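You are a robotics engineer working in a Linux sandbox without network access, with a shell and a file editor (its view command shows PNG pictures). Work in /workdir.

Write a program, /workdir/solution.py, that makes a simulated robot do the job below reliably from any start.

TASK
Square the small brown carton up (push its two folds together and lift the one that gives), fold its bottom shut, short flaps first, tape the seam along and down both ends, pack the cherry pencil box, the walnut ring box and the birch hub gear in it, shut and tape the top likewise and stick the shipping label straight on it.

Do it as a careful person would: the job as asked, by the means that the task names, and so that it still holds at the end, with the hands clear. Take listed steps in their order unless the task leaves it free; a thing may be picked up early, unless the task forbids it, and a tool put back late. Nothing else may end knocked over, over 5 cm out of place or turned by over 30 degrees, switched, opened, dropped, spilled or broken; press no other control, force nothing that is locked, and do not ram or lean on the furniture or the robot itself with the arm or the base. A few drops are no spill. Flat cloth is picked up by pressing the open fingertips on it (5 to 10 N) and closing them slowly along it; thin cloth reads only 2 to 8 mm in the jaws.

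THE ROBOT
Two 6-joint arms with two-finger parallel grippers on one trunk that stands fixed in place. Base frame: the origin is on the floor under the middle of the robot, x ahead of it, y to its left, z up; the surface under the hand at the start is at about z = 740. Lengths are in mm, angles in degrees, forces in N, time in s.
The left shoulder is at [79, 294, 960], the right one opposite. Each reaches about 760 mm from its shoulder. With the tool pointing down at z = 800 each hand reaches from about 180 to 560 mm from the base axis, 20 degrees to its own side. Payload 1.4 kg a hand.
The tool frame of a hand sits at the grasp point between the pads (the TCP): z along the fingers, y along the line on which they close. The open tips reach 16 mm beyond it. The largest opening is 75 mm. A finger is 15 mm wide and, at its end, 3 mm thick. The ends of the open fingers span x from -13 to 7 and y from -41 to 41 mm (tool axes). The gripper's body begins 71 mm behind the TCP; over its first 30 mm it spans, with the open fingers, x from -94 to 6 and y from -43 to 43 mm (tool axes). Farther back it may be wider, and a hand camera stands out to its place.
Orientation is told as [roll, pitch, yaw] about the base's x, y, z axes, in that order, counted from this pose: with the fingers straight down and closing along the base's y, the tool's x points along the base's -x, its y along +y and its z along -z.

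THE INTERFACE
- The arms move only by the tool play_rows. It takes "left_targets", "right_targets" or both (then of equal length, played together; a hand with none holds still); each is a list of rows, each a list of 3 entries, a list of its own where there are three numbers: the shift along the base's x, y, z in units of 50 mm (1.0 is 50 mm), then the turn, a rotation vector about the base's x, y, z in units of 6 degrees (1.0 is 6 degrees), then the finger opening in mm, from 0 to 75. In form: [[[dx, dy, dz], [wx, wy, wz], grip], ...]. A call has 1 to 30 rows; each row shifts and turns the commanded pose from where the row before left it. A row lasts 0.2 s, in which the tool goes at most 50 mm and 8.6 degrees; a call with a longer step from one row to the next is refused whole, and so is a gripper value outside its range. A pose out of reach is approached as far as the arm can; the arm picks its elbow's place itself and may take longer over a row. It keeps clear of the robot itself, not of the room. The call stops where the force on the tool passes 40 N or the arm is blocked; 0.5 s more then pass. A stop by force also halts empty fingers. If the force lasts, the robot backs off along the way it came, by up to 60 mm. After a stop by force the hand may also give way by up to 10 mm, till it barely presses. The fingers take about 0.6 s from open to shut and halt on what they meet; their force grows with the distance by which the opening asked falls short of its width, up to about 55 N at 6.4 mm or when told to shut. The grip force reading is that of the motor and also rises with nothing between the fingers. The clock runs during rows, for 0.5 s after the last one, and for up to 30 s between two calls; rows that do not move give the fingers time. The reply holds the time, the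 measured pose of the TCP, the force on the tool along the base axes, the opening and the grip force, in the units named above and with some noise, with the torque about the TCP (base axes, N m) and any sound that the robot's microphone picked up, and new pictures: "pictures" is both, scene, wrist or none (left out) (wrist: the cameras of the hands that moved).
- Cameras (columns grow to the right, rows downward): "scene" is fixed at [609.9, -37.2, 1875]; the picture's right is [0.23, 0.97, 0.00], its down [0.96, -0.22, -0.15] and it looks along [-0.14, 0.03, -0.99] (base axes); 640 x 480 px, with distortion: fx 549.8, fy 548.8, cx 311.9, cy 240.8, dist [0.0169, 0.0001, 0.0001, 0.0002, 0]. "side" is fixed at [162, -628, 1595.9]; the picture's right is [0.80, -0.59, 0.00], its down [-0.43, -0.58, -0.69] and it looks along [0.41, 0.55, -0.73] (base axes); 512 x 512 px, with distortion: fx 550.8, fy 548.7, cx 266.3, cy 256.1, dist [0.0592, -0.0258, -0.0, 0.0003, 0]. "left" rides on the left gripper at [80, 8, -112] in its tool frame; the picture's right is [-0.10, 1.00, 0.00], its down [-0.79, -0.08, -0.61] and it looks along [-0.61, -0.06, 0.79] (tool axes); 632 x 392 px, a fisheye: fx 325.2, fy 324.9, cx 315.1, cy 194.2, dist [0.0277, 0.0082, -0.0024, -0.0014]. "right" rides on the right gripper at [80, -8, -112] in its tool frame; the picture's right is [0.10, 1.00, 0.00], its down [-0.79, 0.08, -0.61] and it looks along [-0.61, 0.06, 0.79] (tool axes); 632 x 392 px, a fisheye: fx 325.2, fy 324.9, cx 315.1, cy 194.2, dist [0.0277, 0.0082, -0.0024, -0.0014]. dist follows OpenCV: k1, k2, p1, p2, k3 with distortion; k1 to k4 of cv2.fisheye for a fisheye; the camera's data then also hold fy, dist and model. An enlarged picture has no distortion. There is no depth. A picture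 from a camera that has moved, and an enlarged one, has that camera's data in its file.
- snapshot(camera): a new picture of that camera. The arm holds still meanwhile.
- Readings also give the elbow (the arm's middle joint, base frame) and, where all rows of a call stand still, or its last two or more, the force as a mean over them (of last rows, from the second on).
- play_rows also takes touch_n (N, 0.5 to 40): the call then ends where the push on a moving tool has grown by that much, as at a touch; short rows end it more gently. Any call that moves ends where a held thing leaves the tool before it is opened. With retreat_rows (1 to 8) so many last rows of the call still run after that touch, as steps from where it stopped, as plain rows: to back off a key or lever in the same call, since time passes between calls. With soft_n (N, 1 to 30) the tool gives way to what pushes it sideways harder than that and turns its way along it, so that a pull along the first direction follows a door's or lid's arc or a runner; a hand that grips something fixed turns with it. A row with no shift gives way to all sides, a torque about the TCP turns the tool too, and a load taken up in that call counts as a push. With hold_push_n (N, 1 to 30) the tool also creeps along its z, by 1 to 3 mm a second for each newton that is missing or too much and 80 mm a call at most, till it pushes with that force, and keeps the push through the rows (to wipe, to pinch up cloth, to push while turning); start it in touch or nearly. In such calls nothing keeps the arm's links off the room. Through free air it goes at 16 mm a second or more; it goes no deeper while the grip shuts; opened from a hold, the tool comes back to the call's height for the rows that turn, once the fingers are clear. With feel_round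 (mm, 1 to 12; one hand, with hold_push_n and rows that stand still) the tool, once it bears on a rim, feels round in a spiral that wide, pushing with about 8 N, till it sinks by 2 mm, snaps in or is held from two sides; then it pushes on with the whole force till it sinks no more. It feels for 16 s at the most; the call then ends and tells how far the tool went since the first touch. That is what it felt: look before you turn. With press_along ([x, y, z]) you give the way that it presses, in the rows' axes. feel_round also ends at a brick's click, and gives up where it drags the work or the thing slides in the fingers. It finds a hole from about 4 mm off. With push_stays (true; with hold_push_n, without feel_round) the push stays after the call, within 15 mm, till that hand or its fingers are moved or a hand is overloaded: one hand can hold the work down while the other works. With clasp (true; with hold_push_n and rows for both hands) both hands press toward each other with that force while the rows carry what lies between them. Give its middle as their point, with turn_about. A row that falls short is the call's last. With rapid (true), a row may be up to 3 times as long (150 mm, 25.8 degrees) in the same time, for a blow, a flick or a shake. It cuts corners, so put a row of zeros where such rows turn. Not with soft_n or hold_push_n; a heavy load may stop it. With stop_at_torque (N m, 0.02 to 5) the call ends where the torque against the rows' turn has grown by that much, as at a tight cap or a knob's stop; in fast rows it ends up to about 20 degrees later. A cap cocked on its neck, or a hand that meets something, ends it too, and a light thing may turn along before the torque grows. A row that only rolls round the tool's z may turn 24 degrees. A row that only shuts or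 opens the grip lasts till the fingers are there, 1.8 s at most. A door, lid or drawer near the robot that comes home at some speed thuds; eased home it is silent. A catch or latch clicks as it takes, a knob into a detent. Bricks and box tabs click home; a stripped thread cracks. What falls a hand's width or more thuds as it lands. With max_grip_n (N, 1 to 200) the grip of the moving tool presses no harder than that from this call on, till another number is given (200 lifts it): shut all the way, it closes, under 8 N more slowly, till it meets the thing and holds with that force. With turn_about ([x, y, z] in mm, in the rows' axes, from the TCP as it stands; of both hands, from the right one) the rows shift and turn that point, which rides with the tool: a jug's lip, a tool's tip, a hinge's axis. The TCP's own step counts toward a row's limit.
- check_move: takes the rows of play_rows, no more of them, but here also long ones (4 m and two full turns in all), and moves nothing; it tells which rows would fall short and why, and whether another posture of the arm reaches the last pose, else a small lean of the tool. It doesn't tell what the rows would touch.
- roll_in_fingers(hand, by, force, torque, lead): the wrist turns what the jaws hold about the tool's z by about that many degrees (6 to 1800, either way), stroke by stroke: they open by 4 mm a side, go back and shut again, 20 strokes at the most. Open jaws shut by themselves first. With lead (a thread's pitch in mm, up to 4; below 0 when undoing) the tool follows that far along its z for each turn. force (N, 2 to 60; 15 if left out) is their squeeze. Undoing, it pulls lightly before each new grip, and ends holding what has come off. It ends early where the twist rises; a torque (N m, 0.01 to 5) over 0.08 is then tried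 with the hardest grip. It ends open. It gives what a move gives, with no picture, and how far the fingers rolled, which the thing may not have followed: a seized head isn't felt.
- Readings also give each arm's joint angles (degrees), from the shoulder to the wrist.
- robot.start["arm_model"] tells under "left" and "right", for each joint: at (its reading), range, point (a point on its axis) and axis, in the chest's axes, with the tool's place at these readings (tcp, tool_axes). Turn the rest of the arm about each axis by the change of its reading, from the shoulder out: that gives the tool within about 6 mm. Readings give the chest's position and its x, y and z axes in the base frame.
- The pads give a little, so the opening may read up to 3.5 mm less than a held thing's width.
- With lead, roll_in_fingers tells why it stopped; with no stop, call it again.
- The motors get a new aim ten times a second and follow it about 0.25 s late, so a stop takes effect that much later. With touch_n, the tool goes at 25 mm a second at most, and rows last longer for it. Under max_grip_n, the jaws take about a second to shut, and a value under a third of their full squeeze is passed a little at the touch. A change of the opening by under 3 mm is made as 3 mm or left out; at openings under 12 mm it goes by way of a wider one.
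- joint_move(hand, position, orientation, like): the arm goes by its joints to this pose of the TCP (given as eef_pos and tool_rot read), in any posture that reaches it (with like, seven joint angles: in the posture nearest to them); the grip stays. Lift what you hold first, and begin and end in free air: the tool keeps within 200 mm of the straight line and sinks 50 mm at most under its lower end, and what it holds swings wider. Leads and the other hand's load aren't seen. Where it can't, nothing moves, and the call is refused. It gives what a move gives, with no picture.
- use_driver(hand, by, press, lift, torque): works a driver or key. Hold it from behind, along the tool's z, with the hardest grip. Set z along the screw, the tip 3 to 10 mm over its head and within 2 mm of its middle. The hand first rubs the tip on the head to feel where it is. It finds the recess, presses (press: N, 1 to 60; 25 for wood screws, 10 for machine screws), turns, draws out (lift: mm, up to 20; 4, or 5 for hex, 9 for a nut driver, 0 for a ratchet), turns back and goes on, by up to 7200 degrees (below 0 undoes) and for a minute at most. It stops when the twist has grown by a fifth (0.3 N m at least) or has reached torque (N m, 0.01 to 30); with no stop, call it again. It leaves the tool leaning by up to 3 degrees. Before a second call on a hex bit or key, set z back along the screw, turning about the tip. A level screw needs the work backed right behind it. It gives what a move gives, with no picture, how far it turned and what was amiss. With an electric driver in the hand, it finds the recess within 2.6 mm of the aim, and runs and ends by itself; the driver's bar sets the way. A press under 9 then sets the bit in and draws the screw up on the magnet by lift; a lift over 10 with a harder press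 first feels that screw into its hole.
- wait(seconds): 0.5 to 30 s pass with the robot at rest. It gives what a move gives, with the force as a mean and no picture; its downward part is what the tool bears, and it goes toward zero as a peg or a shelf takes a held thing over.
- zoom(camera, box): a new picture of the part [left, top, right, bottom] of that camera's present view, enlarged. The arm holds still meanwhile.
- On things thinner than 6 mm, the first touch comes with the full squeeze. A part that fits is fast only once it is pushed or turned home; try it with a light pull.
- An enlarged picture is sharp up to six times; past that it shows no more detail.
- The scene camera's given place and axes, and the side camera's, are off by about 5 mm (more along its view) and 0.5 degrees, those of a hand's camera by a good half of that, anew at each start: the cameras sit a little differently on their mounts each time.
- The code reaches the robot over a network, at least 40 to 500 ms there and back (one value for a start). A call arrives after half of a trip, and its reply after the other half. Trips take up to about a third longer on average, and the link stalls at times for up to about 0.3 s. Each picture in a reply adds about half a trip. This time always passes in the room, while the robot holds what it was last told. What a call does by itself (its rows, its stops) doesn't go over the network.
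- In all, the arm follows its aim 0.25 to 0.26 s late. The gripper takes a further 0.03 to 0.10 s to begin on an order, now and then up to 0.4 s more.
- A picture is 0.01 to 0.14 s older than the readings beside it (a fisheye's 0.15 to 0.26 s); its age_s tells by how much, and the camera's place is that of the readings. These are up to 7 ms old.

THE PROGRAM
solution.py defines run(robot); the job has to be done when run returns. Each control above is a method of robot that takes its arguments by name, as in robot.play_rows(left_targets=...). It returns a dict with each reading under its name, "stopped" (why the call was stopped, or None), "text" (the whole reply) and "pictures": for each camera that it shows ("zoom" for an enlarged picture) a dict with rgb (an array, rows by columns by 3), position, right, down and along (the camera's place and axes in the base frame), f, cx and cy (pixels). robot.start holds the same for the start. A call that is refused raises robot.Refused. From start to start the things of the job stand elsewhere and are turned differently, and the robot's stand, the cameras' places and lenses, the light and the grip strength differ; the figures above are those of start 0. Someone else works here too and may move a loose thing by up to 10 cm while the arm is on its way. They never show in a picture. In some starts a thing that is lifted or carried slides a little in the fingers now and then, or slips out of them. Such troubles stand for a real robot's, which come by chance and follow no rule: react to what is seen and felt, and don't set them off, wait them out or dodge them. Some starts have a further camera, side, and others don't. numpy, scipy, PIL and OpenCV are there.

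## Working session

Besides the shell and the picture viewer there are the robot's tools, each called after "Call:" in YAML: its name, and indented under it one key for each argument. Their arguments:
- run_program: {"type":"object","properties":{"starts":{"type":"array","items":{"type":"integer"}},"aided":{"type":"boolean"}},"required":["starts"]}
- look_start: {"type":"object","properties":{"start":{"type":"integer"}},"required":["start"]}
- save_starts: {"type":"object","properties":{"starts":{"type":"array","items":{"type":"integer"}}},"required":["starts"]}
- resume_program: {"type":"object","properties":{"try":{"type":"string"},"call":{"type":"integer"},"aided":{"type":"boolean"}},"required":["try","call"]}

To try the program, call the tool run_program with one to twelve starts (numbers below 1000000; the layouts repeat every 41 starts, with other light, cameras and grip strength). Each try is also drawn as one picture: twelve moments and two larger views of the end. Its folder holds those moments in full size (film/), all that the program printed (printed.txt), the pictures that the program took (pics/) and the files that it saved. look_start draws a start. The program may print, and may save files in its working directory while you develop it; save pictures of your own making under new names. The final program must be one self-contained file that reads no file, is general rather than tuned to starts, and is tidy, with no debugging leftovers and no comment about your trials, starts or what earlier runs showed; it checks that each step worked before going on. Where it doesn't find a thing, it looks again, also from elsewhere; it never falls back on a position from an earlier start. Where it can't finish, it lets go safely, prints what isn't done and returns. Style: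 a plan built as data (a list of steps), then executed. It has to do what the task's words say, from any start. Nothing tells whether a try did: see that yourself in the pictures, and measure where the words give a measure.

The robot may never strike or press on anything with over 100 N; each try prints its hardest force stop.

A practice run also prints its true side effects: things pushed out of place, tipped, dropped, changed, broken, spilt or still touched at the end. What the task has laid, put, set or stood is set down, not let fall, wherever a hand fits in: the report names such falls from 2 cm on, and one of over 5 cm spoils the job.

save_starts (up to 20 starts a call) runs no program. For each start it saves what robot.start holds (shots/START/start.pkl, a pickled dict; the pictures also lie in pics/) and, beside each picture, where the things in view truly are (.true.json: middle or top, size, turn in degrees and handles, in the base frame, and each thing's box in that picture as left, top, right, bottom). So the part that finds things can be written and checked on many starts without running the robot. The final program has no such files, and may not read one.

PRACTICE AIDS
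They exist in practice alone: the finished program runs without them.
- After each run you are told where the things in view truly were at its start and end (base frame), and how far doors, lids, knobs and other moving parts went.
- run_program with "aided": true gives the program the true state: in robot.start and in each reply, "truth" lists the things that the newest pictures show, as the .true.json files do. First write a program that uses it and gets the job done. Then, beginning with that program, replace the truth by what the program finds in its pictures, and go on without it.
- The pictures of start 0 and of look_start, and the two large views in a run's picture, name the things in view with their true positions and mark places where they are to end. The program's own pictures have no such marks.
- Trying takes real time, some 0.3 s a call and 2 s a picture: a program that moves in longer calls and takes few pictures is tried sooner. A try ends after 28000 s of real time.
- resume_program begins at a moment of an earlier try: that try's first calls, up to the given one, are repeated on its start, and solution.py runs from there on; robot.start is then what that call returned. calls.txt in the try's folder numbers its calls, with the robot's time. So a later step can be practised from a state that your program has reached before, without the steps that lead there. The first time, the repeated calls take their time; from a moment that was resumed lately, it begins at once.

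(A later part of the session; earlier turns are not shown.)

```bash
cd /workdir; wc -l src/*.py dev/harness.py dev/e.py; cat src/g_flaps.py
```

```text
   178 src/a_geom.py
    50 src/a_solid.py
   263 src/b_rig.py
   335 src/c_view.py
    62 src/d_box.py
    55 src/d_things.py
   245 src/e_job.py
    81 src/e_survey.py
   160 src/f_form.py
   166 src/g_flaps.py
   116 src/h_tape.py
    40 src/i_turn.py
    95 src/j_pack.py
   104 src/k_label.py
   108 src/m_plan.py
   137 dev/harness.py
    18 dev/e.py
  2213 total

# ----------------------------------------------------------------------------- the flaps

def pinching_short_flap(box, flap, angle=0, force=0):
    """The right hand's hold on either short flap."""
    hinge, crease, inward = box.crease(flap)
    along = cos(angle) * Z + sin(angle) * inward
    return At(hinge + 20 * crease + 46 * along, aim(tan(47 if flap == LEFT else 55) * crease - along, -crease), None, -force * Z)


def pinch(job, hand, pose, **spread):
    """Takes a flap between the fingers; pose gives the grasp for the carton as it is found."""
    job.approach(lambda box: {hand: backed(pose(box), 65, 50)}, **spread)
    job.move(15, **{hand: [backed(pose(job.box), 50), pose(job.box)]})
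    job.move(rows=4, **{hand: At(grip=0)})
    job.rig.show('pinch', [hand])
    if job.arms[hand].width < 1.2:
        job.move(20, **{hand: [At(grip=40), backed(pose(job.box), 65)]})
        raise Fault('the fingers missed the flap')


def let_go(job, hand, back=85, grip=30):
    job.move(rows=3, **{hand: At(grip=grip, push=STILL)})
    job.move(20, **{hand: backed(job.arms[hand].goal, back)})


def take_short_flap(job, flap):
    """Pinches a short flap and carries the carton by it to its place of work."""
    job.park(LEFT)
    pinch(job, RIGHT, lambda box: pinching_short_flap(box, flap, box[flap]), shear=3, right=5)
    start, job.box = job.box, job.box.but(x=job.spot[0], y=job.spot[1], yaw=WORK_YAW)
    lift = (start.stance == ON_FLAPS) * 6
    job.move(10, 3, right=[raised(pinching_short_flap(box, flap, -lift), 2 * lift + 1) for box in (start, job.box)])
    job.rig.seen()
    job.move(6, 3, right=pinching_short_flap(job.box, flap))


def shift_box(job):
    """Brings the open carton to its place of work, unless it is there."""
    if job.box[RIGHT] < 35 and (np.abs(job.box.numbers[:3] - (*job.spot, WORK_YAW - 2)) > (20, 22, 7)).any():
        take_short_flap(job, RIGHT)
        let_go(job, RIGHT)
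        job.find_box(RIGHT, free=[RIGHT], shear=3, right=5)


def crease_short_flap(job, flap):
    """Breaks a short flap's stiff crease by bending it in the fingers."""
    take_short_flap(job, flap)
    job.move(8, 4, right=[pinching_short_flap(job.box, flap, a, force=2) for a in (10, 25, 40, 58)])
    job.rig.seen()
    job.move(8, 6, right=[pinching_short_flap(job.box, flap, a, force=1) for a in (40, 27, 22)])
    let_go(job, RIGHT)
    job.box = job.box.but(**{flap: 24})


def on_flap(box, flap, angle, radius, R, force=0, along=0):
    """The shut fingertips on the outside of a flap that is folded by this angle."""
    hinge, crease, inward = box.crease(flap)
    way, outside = sin(angle) * inward + cos(angle) * Z, sin(angle) * Z - cos(angle) * inward
    thick = BOARD / 2 + np.abs(outside @ R) @ vec(7.5, 3, 0)
    return At(hinge + along * crease + radius * way + thick * outside, R, 0, -force * outside)


def on_short_flap(box, hand, angle, force=0, radius=None):
    inward = box.crease(hand)[2]
    if hand == LEFT:
        lean, tilt = np.interp(angle, (0, 60, 90, 120, 150), (25, 35, 35, 28, 15)), np.interp(angle, (0, 45, 120), (20, 12, 4))
        along, camera = 0, -inward
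    else:
        lean, tilt = np.interp(angle, (0, 60, 90), (12, 20, 28)), np.interp(angle, (0, 45, 90), (35, 28, 27))
        along, camera = np.interp(angle, (45, 90), (0, 10)), -inward - tan(np.interp(angle, (0, 90), (38, 60))) * box.w
    return on_flap(box, hand, angle, radius or np.interp(angle, (30, 90), (68, 59 + 3 * SIDE[hand])),
                   aim(tan(lean) * inward + tan(tilt) * box.w - Z, camera), force, along)


def fold_short_flaps(job):
    """Pushes both short flaps in; the left is bent so far that it stays, the right hand keeps the right one down."""
    def pushing(angle, force=0, radius=None):
        return {hand: on_short_flap(job.box, hand, min(angle, end), force, radius)
                for hand, end in ((LEFT, 180), (RIGHT, 92))}

    if job.box[FAR] > 18:
        return
    start = min(job.box[LEFT], job.box[RIGHT])
    job.approach(lambda box: dict(reversed(pushing(start - 25, 0, 125).items())), shear=3, left=5, right=5)
    job.move(15, **together(pushing(start - 28, 0, 72), pushing(start - 12)))
    job.move(8, **together(*(pushing(a, np.interp(a - start, (0, 25), (0.5, 4.2))) for a in np.linspace(start, 92, 6))))
    job.rig.show('92'); job.rig.seen()
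    job.move(8, **together(*(pushing(a, 4) for a in (110, 130, 156))))
    job.rig.show('156'); job.rig.seen()
    job.move(10, **together(pushing(130, 3), pushing(110, 2.5), pushing(92, 2.5)))
    job.move(15, left=[on_short_flap(job.box, LEFT, 60), on_short_flap(job.box, LEFT, 25, 0, 130)])
    job.box = job.box.but(left=88, right=90)


def pinching_far_flap(box, angle=0, moment=0):
    along = cos(angle) * Z - sin(angle) * box.w
    return At(box.crease(FAR)[0] - 87 * box.u + 48 * along, aim(tan(64) * box.u - along, -along), None,
              -4 * moment * Z, moment * box.u)


def on_near_flap(box, angle, force=0, radius=None):
    R = aim(tan(np.interp(angle, (0, 90), (33, 40))) * box.w - tan(np.interp(angle, (0, 90), (18, 28))) * box.u - Z, -box.w)
    return on_flap(box, NEAR, angle, radius or np.interp(angle, (50, 90), (68, 60)), R, force, np.interp(angle, (40, 90), (0, 15)))


def on_far_flap(box, angle, force=0, radius=None, grip=26):
    """The left hand's farther finger on the far flap; at the end the nearer one is on the near flap."""
    at = on_flap(box, FAR, angle, radius or np.interp(angle, (40, 90), (66, 62)), aim(tan(38) * box.u - Z, -box.u), force, -30)
    return At(at.p - (grip / 2 + np.interp(angle, (60, 90), (3, 1.5))) * box.w, at.R, grip, at.push)


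def against_each_other(box, near, far):
    """The right hand pushes the near flap, and the left, which holds the far one, pushes back."""
    at, hold = on_near_flap(box, near, np.interp(near, (0, 25), (1, 6.5))), pinching_far_flap(box, far, 0.3)
    return {RIGHT: at, LEFT: At(hold.p, hold.R, None, hold.push[:3] - at.push[:3] * LEVEL,
                                hold.push[3:] - np.cross(at.p - hold.p, at.push[:3]) * Z / 1000)}


def trap_short_flaps(job):
    """The left hand bends the far flap over the short ones, which frees the right hand."""
    pinch(job, LEFT, lambda box: pinching_far_flap(box, box[FAR]), shear=3, far=4)
    box = job.box
    if box[FAR] < 18:
        job.move(8, 4, left=[pinching_far_flap(box, a, m) for a, m in ((10, 0.12), (20, 0.2), (32, 0.25), (44, 0.3))])
        job.move(10, right=raised(job.right.goal, 12))
        job.move(right=on_flap(box, RIGHT, 15, 110, on_short_flap(box, RIGHT, 15).R, along=-20))
    job.move(8, 4, left=pinching_far_flap(box, 63, 0.3))
    job.rig.show('far'); job.rig.seen()
    job.box = box.but(far=62, right=88)


def fold_near_flap(job):
    start = max(job.box[NEAR], 0)
    job.go(right=on_near_flap(job.box, start - 20, 0, 125))
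    box = job.find_box(RIGHT, x=6, y=6, yaw=3, shear=3, near=4, far=6)
    job.move(15, right=on_near_flap(box, start - 14, 0, 68))
    for angles in np.split(np.linspace(start, 93, 9), (3, 5)):
        job.move(8, **together(*(against_each_other(box, a, np.interp(a, (35, 62), (63, 44))) for a in angles)))
        job.rig.show(f'near {angles[-1]}'); job.rig.seen()
        if norm(job.right.now.p - job.right.goal.p) > 25:
            raise Fault('the near flap does not give')


def hold_long_flaps(job):
    """The left hand leaves the far flap, pushes it shut from outside and ends with a finger on either long flap."""
    job.move(rows=3, right=At(on_near_flap(job.box, 90).p, push=-15 * Z), left=At(push=job.left.push * 0.7))
    job.move(8, left=pinching_far_flap(job.box, 30, 0.05))
    let_go(job, LEFT, 70)
    job.box = job.box.but(near=90, right=90, left=90, far=30)
    job.go(left=on_far_flap(job.box, 0, 0, 135))
    box = job.find_box(LEFT, states=({}, {NEAR: 15}), shear=2, far=10, near=4)
    if box[NEAR] < 70:
        raise Fault('the near flap is not shut')
    job.move(rows=3, right=At(on_near_flap(box, 90).p, push=-15 * Z))
    job.move(15, left=[on_far_flap(box, box[FAR] - 22, 0, 100), on_far_flap(box, box[FAR] - 16)])
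    for angles in np.split(np.linspace(box[FAR], 88, 6), 2):
        job.move(8, left=[on_far_flap(box, a, np.interp(a - box[FAR], (0, 20), (1, 6))) for a in angles])
        job.rig.show(f'far {angles[-1]}'); job.rig.seen()
    job.move(rows=5, left=on_far_flap(box, 90, 19), right=At(push=-4 * Z))
    job.move(15, right=backed(job.right.goal, 60))
    job.box = box.but(far=90)
    box = job.find_box(RIGHT, states=({}, {NEAR: 45}, {FAR: 45}), shear=2, far=3, near=3)
    job.rig.show('held')
    if min(box[NEAR], box[FAR]) < 75:
        raise Fault('the left hand does not hold both long flaps')
```

```bash
cd /workdir; cat dev/e.py; cat dev/harness.py; cat dev/x.sh
```

```text
def both(box, near, force, far=63, down=3, radius=60, sh=0):
    at, hold = on_near_flap(box, near, force, radius), pinching_far_flap(box, far)
    return {RIGHT: At(at.p + sh * box.u, at.R, 0, at.push), LEFT: At(hold.p - sh / 2 * box.u, hold.R, None, -down * Z - at.push[:3] * LEVEL, (0.35 - down * 0.043) * box.u - np.cross(at.p - hold.p, at.push[:3]) * Z / 1000)}
def exp(robot):
    j = DevJob(robot, ('082_start22', 280)); j.rig.verbose = True; box = j.box
    def tell(f):
        j.rig.rest(); A = np.c_[box.u, box.w, Z]
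        print(f, 'r e', (j.right.now.p - j.right.goal.p) @ A, 'F', j.right.force @ A, 'l e', (j.left.now.p - j.left.goal.p) @ A, 'F', j.left.force @ A); j.rig.call('snapshot', camera='scene')
        T = j.rig.truth(); print('   ', {k: T[k]['now'] for k in ('front bottom flap', 'left wall', 'left bottom flap', 'right bottom flap') if k in T}); return T
    j.move(15, **both(box, -14, 0)); a = 0
    j.move(8, **both(box, 0, 1))
    j.move(8, rows=3, **both(box, 2, 4)); tell(4)
    for sh in (4, 8, 12, 16):
        j.move(8, rows=3, **both(box, 2, 4, sh=sh))
        if tell(sh)['left wall']['now'] > 89.3: break
    for f in (5, 6, 7, 8, 9):
        j.move(8, rows=3, **both(box, a + 2, f, sh=sh)); a = tell(f)['front bottom flap']['now']
        if a > 40: break
# ---- dev harness
import pickle, json, traceback, sys
np.set_printoptions(precision=1, suppress=True, linewidth=220, formatter={"float_kind": lambda v: f"{v:.1f}".replace(".0", "")})
_log = open('log.txt', 'a') if __name__ == '<run_path>' else None
_print = print
def print(*a): _print(*a, file=_log, flush=True)
def dproject(c, P):
    d = P - c['position']; return np.stack([c['cx'] + c['f'] * (d @ c['right']) / (d @ c['along']), c['cy'] + c['f'] * (d @ c['down']) / (d @ c['along'])], -1)
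THINGS = {t.name: t for t in (*ITEMS, LABEL, GUN, PLACARD, FLAT_CARTON)}
def _enc(o):
    if isinstance(o, Thing): return '@' + o.name
    if type(o).__module__ in ('<run_path>', '__main__', __name__) and hasattr(o, '__dict__') and not callable(o): return ('__obj__', type(o).__name__, _enc(o.__dict__))
    if isinstance(o, dict): return {_enc(k): _enc(v) for k, v in o.items()}
    if isinstance(o, list): return [_enc(v) for v in o]
    return o
def _dec(o):
    if isinstance(o, str) and o[:1] == '@': return THINGS[o[1:]]
    if isinstance(o, tuple) and len(o) == 3 and isinstance(o[0], str) and o[0] == '__obj__':
        x = object.__new__(globals()[o[1]]); x.__dict__.update(_dec(o[2])); return x
    if isinstance(o, dict): return {_dec(k): _dec(v) for k, v in o.items()}
    if isinstance(o, list): return [_dec(v) for v in o]
    return o
def load_states(run):
    import os
    if os.path.exists(f'/workdir/runs/{run}/states.pkl'): return pickle.load(open(f'/workdir/runs/{run}/states.pkl', 'rb'))
    st = {}
    with open(f'/workdir/runs/{run}/states.log', 'rb') as f:
        while f.peek(1): st.update(pickle.load(f))
    return st
class DevRig(Rig):
    def __init__(s, robot, resume=None):
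        if resume: robot.start['pictures'] = load_states(resume[0]).get(-2) or pickle.load(open(f'/workdir/shots/{resume[0].split("start")[1]}/start.pkl', 'rb'))['pictures']
        for h in HANDS:
            for k, v in (('_tool_rot', [0, 0, 0]), ('_eef_pos', [400, 300 * SIDE[h], 900]), ('_width', 0), ('_contact_force', [0, 0, 0])): robot.start.setdefault(h + k, v)
        Rig.__init__(s, robot); s.n = 0; s.mem = {}; s.states = {}; s.written = set()
        if resume:
            st = load_states(resume[0]); s.states = {k: v for k, v in st.items() if k <= resume[1]}
            d = _dec(pickle.loads(st[resume[1]])); s.arms, s.mem, s.n = d['arms'], d['mem'], resume[1]; s.left, s.right = s.arms[LEFT], s.arms[RIGHT]; s.dcams = st[-1]; s.eyes.scene_error, s.eyes.doubt = d['eyes']; [a.__dict__.setdefault('trim', np.zeros(6)) for a in s.arms.values()]
        else: s.states[-2] = {'scene': robot.start['pictures']['scene']}; s.dcams = s.states[-1] = {k: {**robot.start['pictures'][k], 'rgb': robot.start['pictures'][k]['rgb'].shape} for k in ('scene', 'side') if k in robot.start['pictures']}
    def keep(s):
        if hasattr(s, 'job'): s.mem['job'] = {k: v for k, v in s.job.__dict__.items() if k not in ('rig', 'eyes', 'arms', 'move', 'left', 'right')}
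        s.states[s.n] = pickle.dumps(_enc(dict(arms=s.arms, mem=s.mem, eyes=(s.eyes.scene_error, s.eyes.doubt))))
        with open('states.log', 'ab') as f: pickle.dump({k: v for k, v in s.states.items() if k == s.n or k not in s.written}, f); s.written = set(s.states)
    def call(s, control, **a):
        r = Rig.call(s, control, **a); s.n += 1
        if control == 'play_rows':
            x = [l for l in r['text'].splitlines() if not l.startswith(('clock', 'left_', 'right_', 'chest')) and 'joints allow' not in l and 'stops so far' not in l and 'picture' not in l]
            if x or r['stopped']: print(f'   [{s.n}] >>', str(x)[:170])
        s.keep(); return r
    def show(s, tag='', hands=HANDS):
        if not getattr(s, 'verbose', False): return
        t = f"[{s.n}] {tag} t={s.reply.get('clock')}"
        for h in hands:
            a = s.arms[h]; t += f"\n    {h[0]} p={a.now.p} e={a.now.p-a.goal.p} er={turn_of(a.now.R@a.goal.R.T)} F={a.force} w={a.width} q={np.round(a.q).astype(int)}"
        print(t); s.keep()
    def dsave(s, name, p):
        cv2.imwrite(f'v{s.n:03d}_{name}.png', p['rgb'][:, :, ::-1])
        pickle.dump(dict(cam={k: v for k, v in p.items() if k != 'rgb'}, truth=s.reply.get('truth'), arms=_enc(s.arms)), open(f'v{s.n:03d}_{name}.pkl', 'wb'))
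    def dlook(s, cam, P, size, name):
        if cam in HANDS: s.dsave(name, s.call('snapshot', camera=cam)['pictures'][cam]); return
        if cam not in s.dcams: cam = 'scene'
        c = s.dcams[cam]; u = dproject(c, np.asarray(P, float)); h, w = c['rgb'][:2]
        k = size / 2 * c['f'] / norm(P - np.array(c['position'])); kx = k * w / h
        s.dsave(name, s.call('zoom', camera=cam, box=[int(b) for b in (max(0, u[0] - kx), max(0, u[1] - k), min(w, u[0] + kx), min(h, u[1] + k))])['pictures']['zoom'])
    def oracle(s, **paths):
        import re
        rows = {}
        for h, path in paths.items():
            a = copy.copy(s.arms[h]); last = a.sent; rows[h + '_targets'] = []
            for at in path:
                p, R = a.command(At(grip=0, push=STILL).after(a.goal).after(a.goal) if at is None else at.after(a.goal)); rows[h + '_targets'].append([((p - last[0]) / 50).tolist(), (turn_of(R @ last[1].T) / 6).tolist(), float(a.grip)]); last = p, R
        if 'DRY' in globals(): return ''
        t = s.robot.check_move(**rows)['text']; m = re.findall(r'(\w)\w+ hand would fall short: row (\d+).*?: (.*?); short by ([\d.]+)', t)
        return ' '.join(f'{h}{k}{"A" if "other arm" in w else "B" if "body" in w else "J"}' for h, k, w, d in m) or ('ok' if 'every row' in t else t[:60])
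    def truth(s):
        t = s.reply.get('truth') or []
        if isinstance(t, dict): t = t['things']
        return {x['name'].replace('small brown carton ', ''): x for x in t}
    def carton(s):
        T = s.truth(); o = ''
        if 'small brown carton' in T:
            x = T['small brown carton']; o += f"C {x['centre']} yaw {x['yaw']} tilt {x['tilt']} "
        o += ' '.join(f"{''.join(w[0] for w in k.split())}={x['now']:.0f}" for k, x in sorted(T.items(), key=lambda kv: kv[0].split()[1:]+kv[0].split()[:1]) if 'now' in x)
        print('   ', o)
    def seen(s):
        if 'DRY' in globals(): return
        s.call('snapshot', camera='scene'); s.carton()
    def sketch(s, views, blocks, name, others=()):
        for k, v in enumerate(views):
            v = s.eyes.updated(v); im = np.ascontiguousarray(v.rgb[:, :, ::-1].astype(np.uint8))
            for p in outline(v, blocks)[2]: cv2.circle(im, tuple(int(round(c * 8)) for c in p), 9, (0, 255, 0), -1, cv2.LINE_AA, 3)
            cv2.imwrite(f'v{s.n:03d}_{name}{k}.png', im)
class DevJob(Job):
    def __init__(s, robot, resume=None):
        rig = DevRig(robot, resume); Job.__init__(s, rig); s.sk = True
        s.__dict__.update(rig.mem.get('job', {})); rig.job = s
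    def fit_box(s, views, **spread):
        if 'DRY' in globals(): return True
        pickle.dump(_enc(dict(views=[dict(v.__dict__, rgb=v.rgb.astype(np.uint8), images={}) for v in views], box=s.box, spread=spread, arms=s.arms, eyes=(s.eyes.scene_error, s.eyes.doubt), truth=s.rig.truth())), open(f'f{s.rig.n:03d}.pkl', 'wb'))
        b0 = s.box; e0 = {h: a.now.p for h, a in s.arms.items()}; ok = Job.fit_box(s, views, **spread); z, cov, cnt = s.eyes.last
        T = s.rig.truth(); x = T.get('small brown carton'); t = ''
        if x:
            f = s.box.crease(NEAR)[0] - 50.5 * s.box.up
            if s.box.stance == UPRIGHT: f = s.box.crease(FAR)[0] - 50.5 * Z
            t = f"err {f - x['centre']} {wrap(s.box.yaw - x['yaw'], 180):.1f}"
        print(f"[{s.rig.n}] fit {ok} {s.box.numbers} d={(s.box.numbers - b0.numbers)[:4]} cnt={cnt.tolist()} |s|={norm(z[len(spread) + 3:]):.1f} {t}"); s.rig.carton()
        if s.sk: s.rig.sketch(views, s.box.plates(), 'fit')
        s.rig.keep(); return ok
    def where(job, n): job.rig.rest(); box=job.box; A=np.c_[box.u,box.w,Z]; print(f'[{job.rig.n}]',n,(job.right.now.p-box.at())@A,'er',turn_of(job.right.now.R@job.right.goal.R.T)@A,'F',job.right.force@A); job.rig.keep()
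    def see(job, n, al=90, up=-10): job.where(n); job.rig.dlook('side', job.box.at(al,0,up), 260, n)
    def fit_thing(s, views, thing):
        if 'DRY' in globals(): return True
        pickle.dump(_enc(dict(views=[dict(v.__dict__, rgb=v.rgb.astype(np.uint8), images={}) for v in views], place=s.places[thing], thing=thing.name, arms=s.arms, eyes=(s.eyes.scene_error, s.eyes.doubt), truth=s.rig.truth())), open(f't{s.rig.n:03d}.pkl', 'wb'))
        p0 = s.places[thing]; ok = Job.fit_thing(s, views, thing); z, cov, cnt = s.eyes.last; p = s.places[thing]
        t = [f"true {x['centre']} {x['yaw']}" for k, x in s.rig.truth().items() if thing.name in k and 'feeder' not in k]
        print(f"[{s.rig.n}] {thing.name} {ok} {p} d={p - p0} cnt={cnt.tolist()} |s|={norm(z[3:]):.1f}", *t)
        if s.sk: s.rig.sketch(views, thing.model(p), 'fit')
        s.rig.keep(); return ok
if 'DRY' in globals(): Eyes.look = lambda s, *a, **k: None; Rig.rest = lambda s: None
def run(robot):
    try: exp(robot)
    except Exception: print(traceback.format_exc()[-1200:])
def drive(robot, resume=None, first=None, last=None, verbose=True):
    j = DevJob(robot, resume); j.rig.verbose = verbose; j.sk = False
    if first is None: first = getattr(j, 'step', 0)
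    for k, step in list(enumerate(PLAN))[first:last]:
        j.step = k; j.rig.keep(); print(f'== [{j.rig.n}] {k} {step.text} t={j.rig.reply.get("clock")}')
        if not carry_out(j, step): print('== GAVE UP'); break
    else: j.step = k + 1; j.rig.keep(); print(f'== [{j.rig.n}] END t={j.rig.reply.get("clock")}')
    return j
def which(robot, *cands):
    import re
    t = robot.start.get('clock')
    if t is None: t = float(re.search(r'clock:? *([\d.]+)', robot.start['text']).group(1))
    def at(c): return float([l for l in open(f'/workdir/runs/{c[0]}/calls.txt') if l.split()[0] == str(c[1])][0].split()[1])
    return min(cands, key=lambda c: abs(at(c) - t))
def step_of(text, k=0): return [i for i, s in enumerate(PLAN) if text in s.text][k]
#!/bin/bash
cd /workdir; cat src/[a-z]_*.py dev/harness.py dev/e.py > solution.py; python3 -m py_compile solution.py
```

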